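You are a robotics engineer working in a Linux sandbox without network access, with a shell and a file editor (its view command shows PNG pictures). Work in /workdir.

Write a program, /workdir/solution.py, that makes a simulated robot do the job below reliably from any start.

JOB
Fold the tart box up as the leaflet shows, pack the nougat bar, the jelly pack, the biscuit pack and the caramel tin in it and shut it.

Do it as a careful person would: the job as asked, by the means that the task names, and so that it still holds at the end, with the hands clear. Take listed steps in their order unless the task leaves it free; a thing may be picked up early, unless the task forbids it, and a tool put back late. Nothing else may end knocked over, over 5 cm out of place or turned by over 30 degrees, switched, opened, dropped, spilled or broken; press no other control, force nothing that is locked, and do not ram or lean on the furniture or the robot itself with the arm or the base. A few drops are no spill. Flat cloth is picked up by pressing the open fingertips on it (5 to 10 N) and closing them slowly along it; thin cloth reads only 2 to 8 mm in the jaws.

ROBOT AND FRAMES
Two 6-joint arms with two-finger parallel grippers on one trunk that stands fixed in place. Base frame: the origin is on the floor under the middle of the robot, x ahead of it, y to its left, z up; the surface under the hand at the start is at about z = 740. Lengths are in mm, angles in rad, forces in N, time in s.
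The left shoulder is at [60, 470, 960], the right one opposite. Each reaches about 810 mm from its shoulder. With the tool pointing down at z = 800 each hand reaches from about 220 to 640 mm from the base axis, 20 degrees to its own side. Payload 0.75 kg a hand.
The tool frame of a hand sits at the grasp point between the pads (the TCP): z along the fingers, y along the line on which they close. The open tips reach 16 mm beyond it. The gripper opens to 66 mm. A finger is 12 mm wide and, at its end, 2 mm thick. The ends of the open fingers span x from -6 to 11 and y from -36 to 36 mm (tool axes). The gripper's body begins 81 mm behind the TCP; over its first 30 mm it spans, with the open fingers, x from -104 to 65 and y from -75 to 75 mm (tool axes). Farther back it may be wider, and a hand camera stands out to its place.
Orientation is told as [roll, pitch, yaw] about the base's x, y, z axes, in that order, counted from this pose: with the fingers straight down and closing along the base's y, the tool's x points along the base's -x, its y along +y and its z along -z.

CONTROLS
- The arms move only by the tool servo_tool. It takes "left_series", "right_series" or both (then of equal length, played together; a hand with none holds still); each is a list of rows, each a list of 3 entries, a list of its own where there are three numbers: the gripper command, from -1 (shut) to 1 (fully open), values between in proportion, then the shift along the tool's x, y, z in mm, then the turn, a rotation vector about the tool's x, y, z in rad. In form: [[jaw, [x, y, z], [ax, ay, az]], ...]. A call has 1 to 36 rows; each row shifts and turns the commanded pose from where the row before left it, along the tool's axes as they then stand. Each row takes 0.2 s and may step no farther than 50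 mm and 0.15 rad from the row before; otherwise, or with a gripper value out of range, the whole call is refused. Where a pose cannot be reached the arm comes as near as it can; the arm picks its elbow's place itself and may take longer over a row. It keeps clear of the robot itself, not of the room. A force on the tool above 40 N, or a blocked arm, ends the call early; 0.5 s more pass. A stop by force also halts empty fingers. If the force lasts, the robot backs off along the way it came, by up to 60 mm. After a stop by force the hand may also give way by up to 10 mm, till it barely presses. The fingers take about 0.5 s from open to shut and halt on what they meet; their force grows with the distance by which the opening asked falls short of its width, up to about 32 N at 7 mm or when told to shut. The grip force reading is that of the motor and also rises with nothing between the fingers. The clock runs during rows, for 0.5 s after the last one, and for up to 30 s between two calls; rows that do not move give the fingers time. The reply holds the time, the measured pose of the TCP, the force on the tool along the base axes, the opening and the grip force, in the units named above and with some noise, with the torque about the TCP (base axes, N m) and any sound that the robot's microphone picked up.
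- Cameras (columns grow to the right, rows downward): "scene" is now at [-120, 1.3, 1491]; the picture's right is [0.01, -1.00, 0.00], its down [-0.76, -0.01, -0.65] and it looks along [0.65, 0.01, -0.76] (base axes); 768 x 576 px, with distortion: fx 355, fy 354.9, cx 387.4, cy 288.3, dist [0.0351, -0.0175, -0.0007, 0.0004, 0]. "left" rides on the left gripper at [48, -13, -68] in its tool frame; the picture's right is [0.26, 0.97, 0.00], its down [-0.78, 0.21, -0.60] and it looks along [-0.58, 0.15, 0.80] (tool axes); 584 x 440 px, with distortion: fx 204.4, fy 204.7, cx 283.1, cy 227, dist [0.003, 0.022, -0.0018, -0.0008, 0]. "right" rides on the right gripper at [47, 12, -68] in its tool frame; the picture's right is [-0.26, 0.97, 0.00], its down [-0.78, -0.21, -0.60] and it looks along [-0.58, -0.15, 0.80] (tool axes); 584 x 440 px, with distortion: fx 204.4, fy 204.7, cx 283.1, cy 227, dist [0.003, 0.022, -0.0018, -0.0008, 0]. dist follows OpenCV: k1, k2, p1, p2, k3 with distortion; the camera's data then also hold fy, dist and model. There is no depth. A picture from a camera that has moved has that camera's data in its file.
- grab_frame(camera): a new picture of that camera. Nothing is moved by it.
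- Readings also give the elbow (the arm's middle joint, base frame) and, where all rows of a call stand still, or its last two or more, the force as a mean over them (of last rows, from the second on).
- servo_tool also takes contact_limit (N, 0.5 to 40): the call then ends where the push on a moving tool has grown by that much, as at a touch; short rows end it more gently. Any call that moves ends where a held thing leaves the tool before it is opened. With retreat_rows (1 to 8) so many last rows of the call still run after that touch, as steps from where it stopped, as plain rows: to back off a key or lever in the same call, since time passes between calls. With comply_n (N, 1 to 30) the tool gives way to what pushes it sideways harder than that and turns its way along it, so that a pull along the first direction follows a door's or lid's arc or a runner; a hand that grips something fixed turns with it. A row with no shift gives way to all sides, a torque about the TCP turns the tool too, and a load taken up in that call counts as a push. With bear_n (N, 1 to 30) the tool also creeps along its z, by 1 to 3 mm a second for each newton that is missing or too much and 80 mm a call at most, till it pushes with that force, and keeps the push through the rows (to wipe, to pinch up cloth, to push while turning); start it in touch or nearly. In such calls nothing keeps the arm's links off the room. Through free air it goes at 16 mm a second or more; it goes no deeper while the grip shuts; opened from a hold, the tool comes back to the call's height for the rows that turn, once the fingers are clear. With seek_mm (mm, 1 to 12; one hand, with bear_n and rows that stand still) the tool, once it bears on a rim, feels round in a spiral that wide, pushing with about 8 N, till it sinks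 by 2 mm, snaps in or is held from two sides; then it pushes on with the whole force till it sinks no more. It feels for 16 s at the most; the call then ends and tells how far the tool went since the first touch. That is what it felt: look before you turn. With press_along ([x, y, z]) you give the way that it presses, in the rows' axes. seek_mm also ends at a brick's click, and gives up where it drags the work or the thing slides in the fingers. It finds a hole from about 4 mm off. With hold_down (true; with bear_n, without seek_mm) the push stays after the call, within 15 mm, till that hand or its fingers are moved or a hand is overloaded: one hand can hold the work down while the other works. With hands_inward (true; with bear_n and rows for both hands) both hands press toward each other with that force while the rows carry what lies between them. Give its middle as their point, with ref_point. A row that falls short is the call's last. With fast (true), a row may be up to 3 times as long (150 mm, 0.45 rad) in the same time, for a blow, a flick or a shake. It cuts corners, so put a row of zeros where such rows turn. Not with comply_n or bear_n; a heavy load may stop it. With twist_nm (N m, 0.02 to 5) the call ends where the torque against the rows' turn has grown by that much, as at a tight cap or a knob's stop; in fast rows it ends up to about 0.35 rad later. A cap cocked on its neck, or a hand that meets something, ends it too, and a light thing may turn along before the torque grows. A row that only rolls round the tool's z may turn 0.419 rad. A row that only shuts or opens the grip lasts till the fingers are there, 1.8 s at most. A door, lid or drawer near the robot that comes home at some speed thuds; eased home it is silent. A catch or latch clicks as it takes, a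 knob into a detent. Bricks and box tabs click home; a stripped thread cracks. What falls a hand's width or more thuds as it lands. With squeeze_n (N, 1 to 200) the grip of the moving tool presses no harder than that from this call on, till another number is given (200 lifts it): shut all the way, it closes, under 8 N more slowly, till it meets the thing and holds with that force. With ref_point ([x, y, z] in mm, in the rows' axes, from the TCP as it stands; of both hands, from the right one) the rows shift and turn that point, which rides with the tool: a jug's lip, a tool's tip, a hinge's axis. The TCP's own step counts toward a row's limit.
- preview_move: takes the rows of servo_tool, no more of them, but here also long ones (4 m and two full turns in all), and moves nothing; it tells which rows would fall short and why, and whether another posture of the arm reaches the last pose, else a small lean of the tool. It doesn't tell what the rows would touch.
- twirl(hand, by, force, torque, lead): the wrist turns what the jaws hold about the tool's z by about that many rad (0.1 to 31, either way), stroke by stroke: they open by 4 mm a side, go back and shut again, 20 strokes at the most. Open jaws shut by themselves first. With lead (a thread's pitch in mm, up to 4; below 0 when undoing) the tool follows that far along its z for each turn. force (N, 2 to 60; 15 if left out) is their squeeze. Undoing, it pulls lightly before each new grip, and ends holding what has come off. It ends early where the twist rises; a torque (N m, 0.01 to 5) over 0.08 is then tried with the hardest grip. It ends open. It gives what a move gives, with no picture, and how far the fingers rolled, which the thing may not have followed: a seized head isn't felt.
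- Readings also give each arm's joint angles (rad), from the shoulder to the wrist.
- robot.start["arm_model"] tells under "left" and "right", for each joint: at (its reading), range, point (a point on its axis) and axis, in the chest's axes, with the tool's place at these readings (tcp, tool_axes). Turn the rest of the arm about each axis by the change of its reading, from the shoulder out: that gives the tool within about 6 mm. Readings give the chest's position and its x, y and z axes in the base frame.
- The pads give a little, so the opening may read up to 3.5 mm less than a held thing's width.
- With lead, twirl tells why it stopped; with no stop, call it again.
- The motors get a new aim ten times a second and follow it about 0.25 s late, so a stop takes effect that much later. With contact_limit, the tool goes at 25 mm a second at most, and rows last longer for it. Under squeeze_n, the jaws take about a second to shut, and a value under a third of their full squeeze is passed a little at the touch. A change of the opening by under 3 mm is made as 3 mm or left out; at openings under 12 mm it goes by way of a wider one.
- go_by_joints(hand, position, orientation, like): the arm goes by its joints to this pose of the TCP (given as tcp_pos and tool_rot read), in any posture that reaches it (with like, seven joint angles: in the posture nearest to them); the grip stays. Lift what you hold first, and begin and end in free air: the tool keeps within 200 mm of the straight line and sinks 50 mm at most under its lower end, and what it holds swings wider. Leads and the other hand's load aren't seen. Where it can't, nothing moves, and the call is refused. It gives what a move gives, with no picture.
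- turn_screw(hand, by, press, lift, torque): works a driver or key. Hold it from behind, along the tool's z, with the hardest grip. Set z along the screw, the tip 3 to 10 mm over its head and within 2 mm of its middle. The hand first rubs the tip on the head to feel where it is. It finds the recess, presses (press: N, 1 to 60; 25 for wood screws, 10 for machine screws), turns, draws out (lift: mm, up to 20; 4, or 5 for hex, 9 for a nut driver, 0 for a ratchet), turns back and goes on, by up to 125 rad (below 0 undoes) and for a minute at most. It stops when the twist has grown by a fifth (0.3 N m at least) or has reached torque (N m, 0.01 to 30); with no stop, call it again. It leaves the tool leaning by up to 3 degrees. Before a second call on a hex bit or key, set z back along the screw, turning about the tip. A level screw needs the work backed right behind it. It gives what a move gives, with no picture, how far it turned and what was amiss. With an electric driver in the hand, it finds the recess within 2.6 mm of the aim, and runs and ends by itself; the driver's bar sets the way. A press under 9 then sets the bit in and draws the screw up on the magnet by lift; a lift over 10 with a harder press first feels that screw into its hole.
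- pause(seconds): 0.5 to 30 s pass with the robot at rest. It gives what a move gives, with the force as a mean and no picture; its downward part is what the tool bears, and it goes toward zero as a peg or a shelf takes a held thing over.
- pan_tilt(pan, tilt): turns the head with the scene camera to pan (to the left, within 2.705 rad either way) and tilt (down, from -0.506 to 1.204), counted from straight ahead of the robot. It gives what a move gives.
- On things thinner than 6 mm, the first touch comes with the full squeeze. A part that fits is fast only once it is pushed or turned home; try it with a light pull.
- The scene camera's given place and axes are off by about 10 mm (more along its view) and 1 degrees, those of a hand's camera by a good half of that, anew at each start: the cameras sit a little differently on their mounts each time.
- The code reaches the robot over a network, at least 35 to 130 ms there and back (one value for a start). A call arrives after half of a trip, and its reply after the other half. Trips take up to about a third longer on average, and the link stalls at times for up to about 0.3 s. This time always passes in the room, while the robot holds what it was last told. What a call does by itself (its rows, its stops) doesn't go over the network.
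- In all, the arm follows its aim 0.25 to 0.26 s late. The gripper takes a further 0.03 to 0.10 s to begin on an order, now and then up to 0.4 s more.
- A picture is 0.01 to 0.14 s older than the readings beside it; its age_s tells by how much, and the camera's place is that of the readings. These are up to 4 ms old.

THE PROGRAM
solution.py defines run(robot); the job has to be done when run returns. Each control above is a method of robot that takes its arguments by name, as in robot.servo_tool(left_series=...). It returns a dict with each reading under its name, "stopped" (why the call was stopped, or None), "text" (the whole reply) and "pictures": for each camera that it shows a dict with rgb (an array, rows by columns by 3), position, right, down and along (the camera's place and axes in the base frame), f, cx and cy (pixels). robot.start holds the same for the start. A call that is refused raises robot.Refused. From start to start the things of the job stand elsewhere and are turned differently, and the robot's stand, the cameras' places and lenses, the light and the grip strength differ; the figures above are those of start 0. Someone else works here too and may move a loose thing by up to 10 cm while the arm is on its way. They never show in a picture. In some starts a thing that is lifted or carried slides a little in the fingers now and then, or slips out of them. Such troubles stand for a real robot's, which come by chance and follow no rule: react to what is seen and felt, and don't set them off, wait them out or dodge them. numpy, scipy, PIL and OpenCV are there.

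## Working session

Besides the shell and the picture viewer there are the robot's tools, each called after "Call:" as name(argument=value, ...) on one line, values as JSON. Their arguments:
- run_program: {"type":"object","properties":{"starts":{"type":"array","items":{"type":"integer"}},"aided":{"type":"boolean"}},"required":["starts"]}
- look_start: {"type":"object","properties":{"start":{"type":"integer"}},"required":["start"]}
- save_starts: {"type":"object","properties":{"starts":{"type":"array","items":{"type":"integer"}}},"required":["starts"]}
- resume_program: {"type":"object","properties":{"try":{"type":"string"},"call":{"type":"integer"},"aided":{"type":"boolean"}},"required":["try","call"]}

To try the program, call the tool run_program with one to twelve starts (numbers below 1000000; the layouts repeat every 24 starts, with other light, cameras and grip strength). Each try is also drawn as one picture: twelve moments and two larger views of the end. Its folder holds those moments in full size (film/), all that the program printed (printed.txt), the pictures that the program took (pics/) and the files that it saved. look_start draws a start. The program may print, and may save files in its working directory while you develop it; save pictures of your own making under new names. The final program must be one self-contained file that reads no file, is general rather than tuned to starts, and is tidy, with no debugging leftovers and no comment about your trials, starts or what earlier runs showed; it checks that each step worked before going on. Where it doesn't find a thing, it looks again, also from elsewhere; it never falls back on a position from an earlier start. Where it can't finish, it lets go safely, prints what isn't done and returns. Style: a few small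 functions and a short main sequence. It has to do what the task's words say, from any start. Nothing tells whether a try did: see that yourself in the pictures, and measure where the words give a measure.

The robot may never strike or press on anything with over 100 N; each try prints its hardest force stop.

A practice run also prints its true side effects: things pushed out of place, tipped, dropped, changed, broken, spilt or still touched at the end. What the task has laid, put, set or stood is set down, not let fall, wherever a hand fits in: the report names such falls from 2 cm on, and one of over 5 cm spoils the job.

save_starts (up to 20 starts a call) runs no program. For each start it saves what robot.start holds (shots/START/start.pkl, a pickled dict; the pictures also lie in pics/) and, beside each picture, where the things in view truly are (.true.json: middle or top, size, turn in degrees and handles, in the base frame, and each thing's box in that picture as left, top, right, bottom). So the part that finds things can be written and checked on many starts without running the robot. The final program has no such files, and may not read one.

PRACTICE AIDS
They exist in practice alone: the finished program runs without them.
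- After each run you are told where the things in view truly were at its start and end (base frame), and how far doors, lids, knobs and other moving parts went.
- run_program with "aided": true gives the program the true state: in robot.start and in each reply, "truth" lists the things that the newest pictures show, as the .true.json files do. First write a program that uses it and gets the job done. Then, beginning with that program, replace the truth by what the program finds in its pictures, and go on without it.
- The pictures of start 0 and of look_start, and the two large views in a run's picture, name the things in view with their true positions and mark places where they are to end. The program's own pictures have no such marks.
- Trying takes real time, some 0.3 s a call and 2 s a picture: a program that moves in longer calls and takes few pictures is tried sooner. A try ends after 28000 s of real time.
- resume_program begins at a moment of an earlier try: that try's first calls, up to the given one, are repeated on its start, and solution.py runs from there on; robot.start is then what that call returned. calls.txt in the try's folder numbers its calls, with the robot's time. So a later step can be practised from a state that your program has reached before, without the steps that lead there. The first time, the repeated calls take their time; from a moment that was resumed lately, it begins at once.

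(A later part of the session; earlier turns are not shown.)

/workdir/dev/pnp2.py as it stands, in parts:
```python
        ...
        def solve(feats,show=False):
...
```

Call:
run_program(starts=[21], aided=true)

```text
start 21: the program ran to its end; ended at 48 s after 25 calls; force stops 2, the hardest at 61 N; side effects: none; picture: runs/023_start21/film.png
truly, at the start (base frame, mm): tart box middle [459.0, 6.0, 741.0], turned -170.0 degrees; nougat bar middle [436.0, 375.0, 749.0], turned -77.0 degrees; tart box inside top [459.0, 4.0, 743.0], turned -170.0 degrees; jelly pack middle [598.0, 345.0, 749.0], turned -168.0 degrees; biscuit pack middle [491.0, -494.0, 749.0], turned -168.0 degrees; caramel tin middle [323.0, -387.0, 749.0], turned 152.0 degrees; tart box right back ear middle [368.0, -128.0, 741.0], turned to 0.0 degrees (shut 90.0, open 0.0); tart box right front ear middle [328.0, 102.0, 741.0], turned to -0.0 degrees (shut 90.0, open 0.0); tart box right side middle [348.0, -13.0, 741.0], turned to 0.0 degrees (shut 90.0, open 0.0); tart box wall top middle [434.0, 150.0, 741.0], turned to -0.0 degrees (shut 90.0, open 0.0); tart box inner wall middle [429.0, 178.0, 741.0], turned to 0.0 degrees (shut 90.0, open 0.0); tart box front wall middle [439.0, 121.0, 741.0], turned to -0.0 degrees (shut 90.0, open 0.0); tart box right lid wing middle [398.0, -241.0, 741.0], turned to 0.0 degrees (shut 90.0, open 0.0); tart box back wall middle [479.0, -110.0, 741.0], turned to -0.0 degrees (shut 90.0, open 0.0); tart box lid middle [498.0, -220.0, 741.0], turned to 0.0 degrees (shut 90.0, open 0.0); tart box left front ear middle [549.0, 141.0, 741.0], turned to -0.0 degrees (shut 90.0, open 0.0)
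truly, at the end (base frame, mm): tart box middle [452.0, 9.0, 742.0], turned -170.0 degrees; nougat bar middle [436.0, 375.0, 749.0], turned -77.0 degrees; tart box inside top [452.0, 7.0, 743.0], turned -170.0 degrees; jelly pack middle [598.0, 345.0, 749.0], turned -168.0 degrees; biscuit pack middle [491.0, -494.0, 749.0], turned -168.0 degrees; caramel tin middle [323.0, -387.0, 749.0], turned 152.0 degrees; tart box right side middle [341.0, -12.0, 742.0], turned to 0.2 degrees (shut 90.0, open 0.0); tart box front wall middle [431.0, 124.0, 742.0], turned to 0.2 degrees (shut 90.0, open 0.0); tart box back wall middle [473.0, -107.0, 742.0], turned to 0.0 degrees (shut 90.0, open 0.0); tart box right front ear middle [320.0, 104.0, 742.0], turned to 0.1 degrees (shut 90.0, open 0.0); tart box right back ear middle [362.0, -126.0, 742.0], turned to 0.1 degrees (shut 90.0, open 0.0); tart box wall top middle [425.0, 152.0, 742.0], turned to -0.0 degrees (shut 90.0, open 0.0); tart box left side middle [562.0, 29.0, 742.0], turned to 0.0 degrees (shut 90.0, open 0.0); tart box inner wall middle [420.0, 180.0, 742.0], turned to -0.0 degrees (shut 90.0, open 0.0); tart box left front ear middle [541.0, 144.0, 742.0], turned to 0.0 degrees (shut 90.0, open 0.0); tart box left back ear middle [583.0, -86.0, 742.0], turned to 0.1 degrees (shut 90.0, open 0.0)
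truly, parts that move: tart box right back ear turns from 90 (shut) to 0 (open) degrees: 0 at the start, 0 to 0.1 on the way, 0.1 at the end; tart box right front ear turns from 90 (shut) to 0 (open) degrees: -0 at the start, -0 to 0.1 on the way, 0.1 at the end; tart box right side turns from 90 (shut) to 0 (open) degrees: 0 at the start, 0 to 13.4 on the way, 0.2 at the end; tart box wall top turns from 90 (shut) to 0 (open) degrees: -0 at the start, -0 to -0 on the way, -0 at the end; tart box inner wall turns from 90 (shut) to 0 (open) degrees: 0 at the start, 0 to 0 on the way, -0 at the end; tart box front wall turns from 90 (shut) to 0 (open) degrees: -0 at the start, -0 to 0.2 on the way, 0.2 at the end; tart box right lid wing turns from 90 (shut) to 0 (open) degrees: 0 at the start, 0 to 0 on the way, 0 at the end; tart box back wall turns from 90 (shut) to 0 (open) degrees: -0 at the start, -0 to -0 on the way, 0 at the end
 743.5]
   ik miss left 61.0 [0.87, 1.22, 0.38, 0.35, 1.64, -0.51] [369.3  -3.5 743.5]
   ik miss left 84.2 [0.86, 1.22, 0.38, 0.36, 1.65, -0.52] [370.   -3.7 743.5]
   ik miss left 164.6 [0.85, 1.22, 0.04, 0.44, 2.09, -0.33] [370.7  -3.9 743.4]
   ik miss left 163.5 [0.85, 1.22, 0.04, 0.44, 2.05, -0.35] [371.4  -4.2 743.4]
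   ik miss left 163.3 [0.84, 1.22, 0.04, 0.45, 2.02, -0.37] [372.1  -4.4 743.4]
   ik miss left 164.4 [0.84, 1.22, 0.04, 0.46, 1.98, -0.4] [372.8  -4.6 743.4]
   ik miss left 167.0 [0.83, 1.22, 0.04, 0.47, 1.94, -0.43] [373.6  -4.9 743.3]
   ik miss left 171.2 [0.83, 1.22, 0.04, 0.47, 1.89, -0.46] [374.3  -5.1 743.3]
   ik miss left 85.4 [0.82, 1.22, 0.14, 0.47, 1.83, -0.5] [375.   -5.3 743.3]
   ik miss left 99.8 [0.82, 1.22, 0.14, 0.48, 1.84, -0.5] [375.7  -5.6 743.2]
   ik miss left 109.3 [0.81, 1.22, 0.14, 0.49, 1.85, -0.51] [376.4  -5.8 743.2]
   ik miss left 116.3 [0.81, 1.22, 0.14, 0.51, 1.86, -0.51] [377.1  -6.  743.2]
   ik miss left 121.9 [0.8, 1.22, 0.14, 0.52, 1.87, -0.51] [377.8  -6.2 743.1]
   ik miss left 126.7 [0.8, 1.22, 0.14, 0.53, 1.88, -0.52] [378.5  -6.5 743.1]
   ik miss left 130.9 [0.79, 1.22, 0.14, 0.55, 1.88, -0.52] [379.2  -6.7 743.1]
   ik miss left 134.7 [0.79, 1.22, 0.14, 0.56, 1.89, -0.52] [379.9  -6.9 743.1]
   ik miss left 138.3 [0.78, 1.22, 0.14, 0.57, 1.9, -0.53] [380.6  -7.2 743. ]
   ik miss left 141.7 [0.78, 1.22, 0.14, 0.58, 1.91, -0.53] [381.4  -7.4 743. ]
  !! 20 ['left hand out of reach, approached as far as the arm can: row 1 (row 1: joint 2 at its end (1 is at the shoulder); short by 22.0 mm and 0.052 rad)']
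[20] 45 l tip [92.8 -8.   3.6] err [0. 0. 0.] rot 0.0 F [-8.7 19.  23.7] w 0.0 box 443,11,741 -169 t0 
  !! 22 ['left hand out of reach, approached as far as the arm can: row 1 (row 1: joint 2 at its end (1 is at the shoulder); short by 19.0 mm and 0.035 rad)', 'stopped in row 1 (left hand): the force on the tool passed its limit at 61 N (the readings are from after the stop); the commanded pose is now the measured one']
[22] open l tip [111.   -5.2  14.1] err [0. 0. 0.] rot 0.0 F [-0.5 -0.4  0. ] w 30.4 box 452,9,742 -170 t0 rs=0.2 fw=0.2
   ik miss left 75.9 [0.86, 1.16, 0.46, 0.29, 1.64, -0.52] [390.1  -4.2 786.7]
   ik miss left 59.1 [0.83, 1.09, 0.46, 0.27, 1.67, -0.54] [410.9  -2.3 803. ]
[23] away l tip [ 50.6 -10.6 111.5] err [-3.2  2.   2.7] rot 1.1 F [-7.4 11.3 -2.3] w 66.0 box 452,9,742 -170 t0 rs=0.2 fw=0.2
box 452,9,742 -170 t0 rs=0.2 fw=0.2
box 452,9,742 -170 t0 rs=0.2 fw=0.2
```

```bash
cd /workdir; grep -v "ik miss" runs/023_start21/printed.txt | cut -c1-200 | head -20
```

```text
[2]  l tip [76.   0.2  4.2] err [0.  0.2 1.2] rot 0.4 F [-2.   4.1  2.6] w 66.0 box 459,6,741 -170 t0 
[4] bear l tip [76.2 -0.1  3.3] err [ 0.2 -0.1  0.3] rot 0.2 F [-3.9 12.5 16. ] w 65.8 box 459,6,741 -170 t0 
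[5] shut l tip [75.6 -0.2  3.5] err [-0.4 -0.2  0.5] rot 0.1 F [ 1.7 -2.6 12.1] w 60.1 box 457,6,741 -170 t0 
2.8
[7] bear l tip [78.2 -0.2  3.2] err [-0.7 -0.2  0.3] rot 0.1 F [-3.9 10.3 23.2] w 59.8 box 457,6,741 -170 t0 
[8] 2 l tip [78.4 -0.3  3.2] err [-0.1 -0.1  0.2] rot 0.4 F [ 4.1 -9.9 18.3] w 59.8 box 457,6,741 -170 t0 rs=2.2
[9] 4 l tip [78.6 -0.1  3.4] err [0.  0.  0.4] rot 0.3 F [  4.4 -11.2  17.9] w 59.8 box 457,6,741 -170 t0 rs=4.6
[10] 6 l tip [78.4 -0.1  3.6] err [-0.1  0.1  0.6] rot 0.4 F [ 3.  -8.9 17.4] w 59.5 box 457,6,741 -170 t0 rs=6.9
[11] 9 l tip [78.6 -0.2  3.4] err [ 0.  -0.   0.4] rot 0.6 F [ 5.  -9.3 16.9] w 59.5 box 457,6,741 -170 t0 rs=10.1
[12] 12 l tip [78.4 -0.1  3.5] err [-0.1  0.   0.5] rot 0.6 F [  4.9 -10.   17. ] w 59.3 box 457,6,741 -170 t0 rs=13.4
[14] 16 l tip [73.1 -1.9  1.7] err [-5.4 -1.8 -1.3] rot 0.5 F [ 2.3 -7.4 15.6] w 41.1 box 454,7,741 -170 t0 
  !! 15 ['left hand out of reach, approached as far as the arm can: row 4 (row 4: joint 2 at its end (1 is at the shoulder); short by 5.0 mm and 0.017 rad)']
[15] 20 l tip [75.7 -4.1  0.4] err [0. 0. 0.] rot 0.0 F [  3.2 -11.5  16.5] w 17.2 box 450,9,741 -170 t0 
  !! 16 ['left hand out of reach, approached as far as the arm can: row 1 (row 1: joint 2 at its end (1 is at the shoulder); short by 23.0 mm and 0.052 rad)']
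[16] 25 l tip [84.  -6.6  1.1] err [0. 0. 0.] rot 0.0 F [-12.3  19.3  19.1] w 0.0 box 444,10,741 -169 t0 
  !! 17 ['left hand out of reach, approached as far as the arm can: row 1 (row 1: joint 2 at its end (1 is at the shoulder); short by 22.0 mm and 0.052 rad)']
[17] 30 l tip [92.5 -6.9  3.4] err [0. 0. 0.] rot 0.0 F [-16.2  25.8  24. ] w 0.0 box 444,10,741 -169 t0 
  !! 18 ['left hand out of reach, approached as far as the arm can: row 1 (row 1: joint 2 at its end (1 is at the shoulder); short by 22.0 mm and 0.052 rad)', 'stopped in row 2 (left hand): the force 
[18] 35 l tip [94.2 -8.   4.3] err [0. 0. 0.] rot 0.0 F [  9.1 -15.3   1. ] w 0.0 box 443,11,741 -169 t0 
  !! 19 ['left hand out of reach, approached as far as the arm can: row 3 (row 3: joint 2 at its end (1 is at the shoulder); short by 6.0 mm and 0.017 rad)']
```

```bash
cd /workdir; cat > dev/core.py <<'EOF'
import numpy as np, cv2
from scipy.spatial.transform import Rotation as Rot
UP=np.array([0,0,1.]); TABLE=740.
TIP=np.array([3.9,0,15.5])
MOVING=[0,1,3,4,5,6]
STIFF=np.array([150,265,230,40,110,40.])
def vec(*a): return np.array(a,float)
def unit(v): return np.asarray(v,float)/np.linalg.norm(v)
def turn(axis,deg): return Rot.from_rotvec(unit(axis)*np.radians(deg)).as_matrix()
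def rotvec(R): return Rot.from_matrix(R).as_rotvec()
def spin(v): return Rot.from_rotvec(v).as_matrix()
def cos(d): return np.cos(np.radians(d))
def sin(d): return np.sin(np.radians(d))
def attitude(along,across,housing):
    """Tool axes: fingers along one way, closing across another, camera housing towards the third."""
    z=unit(along); y=unit(across-z*(across@z)); x=np.cross(y,z)
    return np.column_stack([x,y,z]) if x@housing<0 else np.column_stack([-x,-y,z])
class Failed(Exception): pass
class Arm:
    def __init__(s,rig,name,start):
        s.rig,s.name=rig,name; m=start['arm_model'][name]; chest=vec(*start['chest position'])
        s.q0=np.array(m['at'])[MOVING]; s.points=np.array(m['point'])[MOVING]+chest
        s.axes=np.array([unit(a) for a in np.array(m['axis'])[MOVING]]); s.limits=np.array(m['range'])[MOVING]
        s.p0=vec(*m['tcp'])+chest; s.R0=Rot.from_matrix(np.array(m['tool_axes']).T).as_matrix(); s.shoulder=s.points[1]
        s.offset=np.zeros(6); s.heading=np.zeros(6); s.load=np.zeros(6)
        s.read(start); s.sync(); s.opening=s.width
    def chain(s,q):
        R,t,P,A=np.eye(3),np.zeros(3),[],[]
        for a,p,Q in zip(s.axes,s.points,spin(s.axes*(q-s.q0)[:,None])):
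            P.append(R@p+t); A.append(R@a); t=t+R@(p-Q@p); R=R@Q
        p=R@s.p0+t; P=np.array(P); A=np.array(A)
        return p,R@s.R0,np.vstack([np.cross(A,p-P).T,A.T]),P
    def read(s,r):
        n=s.name; s.reading=vec(*r[n+'_tcp_pos']),Rot.from_euler('xyz',r[n+'_tool_rot']).as_matrix()@np.diag([-1.,1,-1])
        q=np.array(r[n+'_joint angles'])[MOVING]; p,R,J,_=s.chain(q); w=vec(10,10,10,2500,2500,2500); J=J*w[:,None]
        s.q=q+np.linalg.solve(J.T@J+np.eye(6)*2000**2,J.T@(np.r_[s.reading[0]-p,rotvec(s.reading[1]@R.T)]*w))
        s.force=vec(*r[n+'_wrist_force']); s.width=r[n+'_grip_width']; s.grip=r[n+'_grasp_force']
    def sync(s): s.command=s.reading; s.aim=s.q.copy(); s.load=np.zeros(6)
    def fk(s,q):
        p,R,_,_=s.chain(q+s.offset); return p+R@TIP,R
    def ik(s,p,R,q):
        q=q+s.offset; p=p-R@TIP; w=vec(1,1,1,200,200,200)
        for _ in range(80):
            a,A,J,_=s.chain(q); e=np.r_[p-a,rotvec(R@A.T)]*w
            if abs(e).max()<0.02: break
            J=J*w[:,None]; d=np.linalg.solve(J.T@J+4*np.eye(6),J.T@e); q=np.clip(q+d*min(1,0.3/abs(d).max()),*(s.limits.T+s.offset+[[.02],[-.02]]))
        return q-s.offset,np.linalg.norm(e)
    def posture(s,p,R):
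        """Joint angles for a pose, elbow up and wrist bent downward; None where out of reach."""
        d=p-R[:,2]*215-s.shoulder; waist=-np.arctan2(d[1],d[0]); best=None
        for roll in (0,-2.2,2.2):
            q,e=s.ik(p,R,vec(waist,0.5,1.3,0,1.1,roll))
            if e<1: return q
        return None
    @property
    def pose(s): return s.fk(s.q)
    @property
    def goal(s): return s.fk(s.aim)
    def lead(s,q,load):
        """How far the joints' command has to lie beyond q, for friction, sag and a wrench at the tips."""
        p,R,J,P=s.chain(q); lever=lambda j,at:-np.cross(J[3:,j],at-P[j])[2]/500
        a,b,c,e,f=lever(1,P[2]),lever(1,P[4]),lever(1,p),lever(2,P[4]),lever(2,p)
        sag=vec(-.6,-16.6+6.2*a+23.4*b+2.2*c,11.5-33.4*e+6.3*f,1.6+23*lever(3,p),3+8*lever(4,p),-2)
        friction=vec(2.7,10.5+4.4*(a+b+c),np.clip(15-6.7*(e+f),5,10),3.3,3.9,3.4)
        wrench=np.r_[load[:3],load[3:]+np.cross(R@TIP,load[:3])]
        return (friction*s.heading-sag+J.T@wrench/STIFF)/1000
    def line(s,ways,step=30,angle=6):
        """Joint path through waypoints (position, axes, opening, wrench); what is left out stays."""
        (p,R),q,w,load=s.goal,s.aim,s.opening,s.load; path=[]
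        for way in ways:
            P,Q,W,L=[old if new is None else new for old,new in zip((p,R,w,load),(*way,None,None,None))]
            L=np.r_[L,np.zeros(6-len(L))]; r=rotvec(R.T@Q)
            n=int(max(1,np.ceil(max(np.linalg.norm(P-p)/step,np.degrees(np.linalg.norm(r))/angle,np.linalg.norm((L-load)[:3])/5)-1e-3)))
            for t in np.arange(1,n+1)/n:
                q,miss=s.ik(p+(P-p)*t,R@spin(r*t),q)
                if miss>3: raise Failed(f'the {s.name} hand cannot reach {np.round(p+(P-p)*t)} {np.round(q,2)}')
                path.append((q,W,load+(L-load)*t))
            p,R,w,load=P,Q,W,L
        return path
    def swing(s,p,R,opening=None):
        """Joint-space path through free air."""
        q=s.posture(p,R)
        if q is None: raise Failed(f'the {s.name} hand cannot reach {np.round(p)}')
        n=int(np.ceil(max(1e-3,*abs(q-s.aim)/vec(.07,.07,.08,.12,.12,.13))))
        return [(s.aim+(q-s.aim)*i/n,s.opening if opening is None else opening,np.zeros(6)) for i in range(1,n+1)]
    def rows(s,path):
        rows=[]; p,R=s.command; rest=s.q.copy()
        for q,opening,load in path:
            moves=abs(q-rest)>0.002; s.heading=np.where(moves,np.sign(q-rest),s.heading); rest=np.where(moves,q,rest)
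            P,Q,_,_=s.chain(q+s.lead(q,load)); r=rotvec(R.T@Q)
            n=int(max(1,np.ceil(np.linalg.norm(P-p)/49),np.ceil(np.linalg.norm(r)/0.148)))
            for _ in range(n):
                rows.append([float(np.clip(opening/33-1,-1,1)),(R.T@(P-p)/n).tolist(),(r/n).tolist()]); R=R@spin(r/n)
            p,R=P,Q; s.aim,s.opening,s.load=q,opening,load
        s.command=p,R; return rows
    def go(s,*ways,step=30,angle=6,**options): return s.rig.play({s:s.line(ways,step,angle)},**options)
    def fly(s,p,R,opening=None): return s.rig.play({s:s.swing(p,R,opening)})
class Rig:
    def __init__(s,robot):
        s.robot=robot; s.left=Arm(s,'left',robot.start); s.right=Arm(s,'right',robot.start); s.arms=s.left,s.right; s.heard=''
    def take(s,reply):
        if 'left_tcp_pos' in reply:
            for a in s.arms: a.read(reply)
        return reply
    def play(s,paths,**options):
        rows={a:a.rows(p) for a,p in paths.items()}; n=max(map(len,rows.values()))
        for r in rows.values(): r+=[[r[-1][0],[0,0,0],[0,0,0]]]*(n-len(r))
        for i in range(0,n,36):
            reply=s.take(s.robot.servo_tool(**{a.name+'_series':r[i:i+36] for a,r in rows.items()},**options))
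            if reply['stopped'] or 'out of reach' in reply['text']:
                for a in rows: a.sync()
                raise Failed(reply['stopped'] or 'a pose was out of reach')
        return reply
    def picture(s,camera): return s.take(s.robot.grab_frame(camera=camera))['pictures'][camera]
class Frame:
    def __init__(s,centre,yaw): s.centre=vec(centre[0],centre[1],TABLE); s.yaw=yaw; s.R=turn(UP,yaw)
    def at(s,x,y,z): return s.centre+s.R@vec(x,y,z)
    def way(s,x,y,z): return s.R@vec(x,y,z)
    def local(s,p): return (p-s.centre)@s.R
EOF
cat > dev/dbg.py <<'EOF'
import pickle,os,glob
from core import *
np.set_printoptions(precision=1,suppress=True,linewidth=200)
MID={'':(0,0),'back wall':(0,117.3),'front wall':(0,-117.3),'inner wall':(0,-174.6),'lid':(0,229.2),'lid flap':(0,336.7),'wall top':(0,-146.2),'left back ear':(-112,116.7),'right back ear':(112,116.7),'left front ear':(-112.1,-117.5),'right front ear':(112.1,-117.5),'left lid wing':(-101.9,232.7),'right lid wing':(101.9,232.7),'left side':(-112.2,0),'right side':(112.2,0)}
class Dev(Rig):
    def __init__(s,robot,start=None,resume=None):
        s.T={}; s.n=0; s.fresh={}
        if resume:
            run,tag=resume; D=pickle.load(open(glob.glob(f'/workdir/runs/{run}*/{tag}.pkl')[0],'rb')); now=robot.start
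            s.robot=robot; s.left=Arm(s,'left',D['start']); s.right=Arm(s,'right',D['start']); s.arms=s.left,s.right
            for a in s.arms: a.__dict__.update(D[a.name])
            s.T=D['T']; s.n=D['n']-1; s.start=D['start']; s.keep=D['keep']; s.take(now); s.heard=''
        else:
            super().__init__(robot); s.start={k:v for k,v in robot.start.items() if k!='pictures'}; s.keep={}; s.take(robot.start); s.n=0
            X=pickle.load(open('/workdir/dev/calib.pkl','rb'))
            for a in s.arms:
                if (start,a.name) in X: a.offset=X[start,a.name][0][:6]
    def take(s,r):
        s.n+=1
        if 'truth' in r: s.fresh={t['name']:t for t in r['truth']}; s.T.update(s.fresh)
        ex=[l[:170] for l in r.get('text','').split('\n') if not l.startswith(('time_s','left_','right_','chest','head pan','stops so far')) and 'joints allow' not in l and l and 'left_tcp_pos' in r and s.n>1 and 'picture' not in l]
        if ex: print('  !!',s.n,ex)
        return super().take(r)
    def save(s,tag):
        D={a.name:{k:v for k,v in a.__dict__.items() if k!='rig'} for a in s.arms}; D.update(T=s.T,n=s.n,start=s.start,keep=s.keep)
        pickle.dump(D,open(tag+'.pkl','wb')); print('SAVED',tag,'call',s.n)
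    def angle(s,name): return s.T['tart box '+name]['now']
    def box(s):
        b=s.T['tart box']; a=[];w=[]
        for k,m in MID.items():
            t=s.fresh.get(('tart box '+k).strip())
            if t and (not k or t['centre'][2]<743 and all(abs(s.T.get('tart box '+j,{}).get('now',0))<3 for j in MID if j and (j==k or (j[-4:]=='side' and k.endswith('ear') and j[0]==k[0])))): a.append(m); w.append(t['centre'][:2])
        a=np.array(a,float);w=np.array(w)
        if len(a)<3: return Frame(b['centre'],b['yaw'])
        a0=a-a.mean(0); b0=w-w.mean(0); yaw=np.degrees(np.arctan2((a0[:,0]*b0[:,1]-a0[:,1]*b0[:,0]).sum(),(a0*b0).sum()))
        return Frame(w.mean(0)-turn(UP,yaw)[:2,:2]@a.mean(0),yaw)
    def state(s):
        b=s.T['tart box']; sh=lambda k:''.join(w[0] for w in k[9:].split())
        return f"box {b['centre'][0]:.0f},{b['centre'][1]:.0f},{b['centre'][2]:.0f} {b['yaw']:.0f} t{b['tilt']} "+' '.join(f"{sh(k)}{'=' if k in s.fresh else '~'}{v['now']:.0f}" for k,v in sorted(s.T.items()) if 'now' in v and abs(v['now'])>0.9)
    def show(s,a,tag=''):
        B=Frame(s.T['tart box']['centre'],s.T['tart box']['yaw']); p,R=a.pose
        print(f'[{s.n}] {tag} {a.name[0]}',B.local(p),'e',(p-a.goal[0])@B.R,'%.1f'%np.degrees(np.linalg.norm(rotvec(R@a.goal[1].T))),'F',np.round(a.force@B.R).astype(int),'w',a.width,s.state())
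EOF
cat > solution.py <<'EOF'
import sys; sys.path.insert(0,'/workdir/dev')
from dbg import *
def park(a):
    s=np.sign(a.shoulder[1]); a.fly(vec(330,s*400,950),attitude(-UP,vec(0,1,0),vec(1,0,0)),66)
def drag(g,F,H,B,C):
    def poses(B,z): return {a:(B.at(0,y,z),attitude(B.way(0,-np.sign(y)*.6,-.8),B.way(1,0,0),UP)) for a,y in ((F,-110),(H,130))}
    g.play({a:a.swing(*w,66) for a,w in poses(B,80).items()})
    g.play({a:a.line([w,(poses(B,5)[a][0],),(None,None,None,-UP*7)],10) for a,w in poses(B,20).items()})
    steps=[Frame(B.centre+(C.centre-B.centre)*t,B.yaw+((C.yaw-B.yaw+180)%360-180)*t) for t in np.linspace(0,1,15)[1:]]
    g.play({a:a.line([poses(S,5)[a] for S in steps],50) for a in (F,H)})
    g.play({a:a.line([(None,None,None,UP*0),poses(C,90)[a]]) for a in (F,H)})
def rolled(hinge,out,back,inset,tilt,width,press,housing):
    R=attitude(out*sin(tilt)-UP*cos(tilt),out,housing); half=(out*cos(tilt)+UP*sin(tilt))*width/2
    return hinge-out*inset+half,R,width,np.r_[-UP*press,np.cross(-half,-UP*press)]
def run(robot):
    g=Dev(robot,21); F,H=g.left,g.right
    drag(g,F,H,g.box(),Frame((430,85),180)); park(H); g.picture('scene'); print(g.state()); g.save('dragged')
    B=g.box(); out=B.way(1,0,0); hinge=B.at(86.5,-40,3); hs=B.way(0,1,0)
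    way=lambda inset,tilt,w,press: rolled(hinge,out,0,inset,tilt,w,press,hs)
    p,R,_,_=way(10,-2.7,66,0); F.fly(p+UP*60,R,66); F.go((p+UP*10,),step=15); F.go(way(10,-2.7,66,0),(None,None,None,-UP*8),step=3); g.show(F,'down')
    F.go((None,None,0),squeeze_n=18); g.show(F,'shut'); w=F.width; ins=10-(66-w)/2
    for t in (-2.7,5,10,15,20,30,40,48):
        p,R,_,L=way(ins,t,F.width,24); F.go((p,R,0,L),angle=2,step=3); g.show(F,t)
    F.go((None,None,66),(None,None,None,UP*0),(F.goal[0]+UP*60,),squeeze_n=200); g.show(F,'off')
    for stage in (2,3,4):
        hinge=g.box().at(86.5,-40,3); a=g.angle('right side'); ins=66-4-(51.5*cos(a)+3*sin(a)); ins=min(ins,36)
        p,R,_,_=way(ins,0,66,0); F.go((p+UP*70,R,66)); F.go((p+UP*10,),step=15); F.go(way(ins,0,66,0),way(ins,0,66,20),step=3); g.show(F,f'stage {stage} inset {ins:.0f}')
        for t in (15,30,45):
            ways=[]
            for u in np.linspace(t-12,t,5):
                w=min(66,ins*cos(u)+np.sqrt(42**2-(ins*sin(u))**2)); ways.append(way(ins,u,w,20))
            F.go(*ways); g.show(F,t)
        for th in (90,110,125,140):
            w1=(ins*sin(th)+3)/sin(th-45)
            if w1<14: break
            F.go(*[way(ins,45,u,20) for u in np.linspace(w,w1,4)[1:]]); w=w1; g.show(F,f'th {th}')
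        if stage==4: g.take(robot.pause(seconds=25)); g.show(F,'dwell')
        F.go(*[way(ins,45,u,10) for u in np.linspace(w,66,6)[1:]],way(ins,20,66,0),(way(ins,20,66,0)[0]+UP*70,)); g.show(F,'off')
    for i in range(2): g.take(robot.pause(seconds=20)); print(g.state())
EOF
```

```text
(no output)
```

Call:
run_program(starts=[21], aided=true)

```text
start 21: the program crashed; ended at 41 s after 17 calls; force stops 1, the hardest at 40 N; side effects: tart box is still touched; picture: runs/024_start21/film.png
truly, at the start (base frame, mm): tart box middle [459.0, 6.0, 741.0], turned -170.0 degrees; nougat bar middle [436.0, 375.0, 749.0], turned -77.0 degrees; tart box inside top [459.0, 4.0, 743.0], turned -170.0 degrees; jelly pack middle [598.0, 345.0, 749.0], turned -168.0 degrees; biscuit pack middle [491.0, -494.0, 749.0], turned -168.0 degrees; caramel tin middle [323.0, -387.0, 749.0], turned 152.0 degrees; tart box right back ear middle [368.0, -128.0, 741.0], turned to 0.0 degrees (shut 90.0, open 0.0); tart box right front ear middle [328.0, 102.0, 741.0], turned to -0.0 degrees (shut 90.0, open 0.0); tart box right side middle [348.0, -13.0, 741.0], turned to 0.0 degrees (shut 90.0, open 0.0); tart box wall top middle [434.0, 150.0, 741.0], turned to -0.0 degrees (shut 90.0, open 0.0); tart box inner wall middle [429.0, 178.0, 741.0], turned to 0.0 degrees (shut 90.0, open 0.0); tart box front wall middle [439.0, 121.0, 741.0], turned to -0.0 degrees (shut 90.0, open 0.0); tart box right lid wing middle [398.0, -241.0, 741.0], turned to 0.0 degrees (shut 90.0, open 0.0); tart box back wall middle [479.0, -110.0, 741.0], turned to -0.0 degrees (shut 90.0, open 0.0); tart box lid middle [498.0, -220.0, 741.0], turned to 0.0 degrees (shut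 90.0, open 0.0); tart box left front ear middle [549.0, 141.0, 741.0], turned to -0.0 degrees (shut 90.0, open 0.0)
truly, at the end (base frame, mm): tart box middle [433.0, 69.0, 741.0], turned -175.0 degrees; nougat bar middle [436.0, 375.0, 749.0], turned -77.0 degrees; tart box inside top [433.0, 67.0, 743.0], turned -175.0 degrees; jelly pack middle [598.0, 345.0, 749.0], turned -168.0 degrees; biscuit pack middle [491.0, -494.0, 749.0], turned -168.0 degrees; caramel tin middle [323.0, -387.0, 749.0], turned 152.0 degrees; tart box right side middle [321.0, 59.0, 742.0], turned to 1.4 degrees (shut 90.0, open 0.0); tart box right front ear middle [311.0, 176.0, 742.0], turned to 0.0 degrees (shut 90.0, open 0.0); tart box front wall middle [423.0, 186.0, 742.0], turned to 0.0 degrees (shut 90.0, open 0.0); tart box wall top middle [421.0, 214.0, 742.0], turned to 0.1 degrees (shut 90.0, open 0.0); tart box right back ear middle [331.0, -57.0, 742.0], turned to 0.0 degrees (shut 90.0, open 0.0); tart box inner wall middle [418.0, 243.0, 742.0], turned to -0.0 degrees (shut 90.0, open 0.0); tart box back wall middle [443.0, -48.0, 742.0], turned to 0.0 degrees (shut 90.0, open 0.0); tart box left side middle [545.0, 78.0, 742.0], turned to 0.0 degrees (shut 90.0, open 0.0); tart box left front ear middle [535.0, 195.0, 742.0], turned to 0.0 degrees (shut 90.0, open 0.0); tart box left back ear middle [554.0, -38.0, 742.0], turned to 0.0 degrees (shut 90.0, open 0.0)
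truly, parts that move: tart box right back ear turns from 90 (shut) to 0 (open) degrees: 0 at the start, 0 to 0 on the way, 0 at the end; tart box right front ear turns from 90 (shut) to 0 (open) degrees: -0 at the start, -0 to -0 on the way, 0 at the end; tart box right side turns from 90 (shut) to 0 (open) degrees: 0 at the start, 0 to 14 on the way, 1.4 at the end; tart box wall top turns from 90 (shut) to 0 (open) degrees: -0 at the start, -0 to 0.1 on the way, 0.1 at the end; tart box inner wall turns from 90 (shut) to 0 (open) degrees: 0 at the start, 0 to 0 on the way, -0 at the end; tart box front wall turns from 90 (shut) to 0 (open) degrees: -0 at the start, -0 to -0 on the way, 0 at the end; tart box right lid wing turns from 90 (shut) to 0 (open) degrees: 0 at the start, 0 to 0 on the way, 0 at the end; tart box back wall turns from 90 (shut) to 0 (open) degrees: -0 at the start, -0 to -0 on the way, 0 at the end
box 438,68,742 -176 t0 
SAVED dragged call 6
[9] down l [109.4 -39.9   1.9] e [0.  0.5 0.5] 0.2 F [-3  4 17] w 65.8 box 438,68,742 -176 t0 
[10] shut l [108.  -40.    2.1] e [-0.3  0.3  0.6] 0.2 F [ 1  1 15] w 56.9 box 437,68,741 -176 t0 
[11] -2.7 l [108.  -40.2   1.8] e [-0.3  0.1  0.1] 0.3 F [-8 12 28] w 56.9 box 437,68,742 -176 t0 
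[12] 5 l [108.4 -39.1   5.9] e [0.1 0.3 0.4] 0.6 F [ 3 -3 21] w 55.4 box 437,69,741 -176 t0 rs=8
[13] 10 l [107.9 -39.1   8.4] e [0.6 0.3 0.6] 0.3 F [ 5 -7 23] w 55.1 box 437,69,741 -176 t0 rs=14
[14] 15 l [ 96.9 -38.9   7.3] e [-4.9 -1.9 -2.8] 0.5 F [-5  3 17] w 25.2 box 432,71,742 -176 t0 rs=1
[15] 20 l [ 86.2 -40.1   3.6] e [ 5.7 -4.1 -3.7] 1.4 F [ 10 -11  24] w 0.0 box 426,73,742 -175 t0 rs=1
[16] 30 l [ 84.4 -39.6   3.7] e [11.  -0.5  0.7] 1.5 F [ 18 -16  31] w 0.0 box 431,70,742 -175 t0 rs=1
  !! 17 ['stopped in row 5 (left hand): the force on the tool passed its limit at 40 N (the readings are from after the stop); the commanded pose is now the measured one']
Traceback (most recent call last):
  File "solution.py", line 23, in run
    p,R,_,L=way(ins,t,F.width,24); F.go((p,R,0,L),angle=2,step=3); g.show(F,t)
                                   ~~~~^^^^^^^^^^^^^^^^^^^^^^^^^^
  File "/workdir/dev/core.py", line 96, in go
    def go(s,*ways,step=30,angle=6,**options): return s.rig.play({s:s.line(ways,step,angle)},**options)
                                                      ~~~~~~~~~~^^^^^^^^^^^^^^^^^^^^^^^^^^^^^^^^^^^^^^^
  File "/workdir/dev/core.py", line 112, in play
    raise Failed(reply['stopped'] or 'a pose was out of reach')
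core.Failed: stopped in row 5 (left hand): the force on the tool passed its limit at 40 N (the readings are from after the stop); the commanded pose is now the measured one
```

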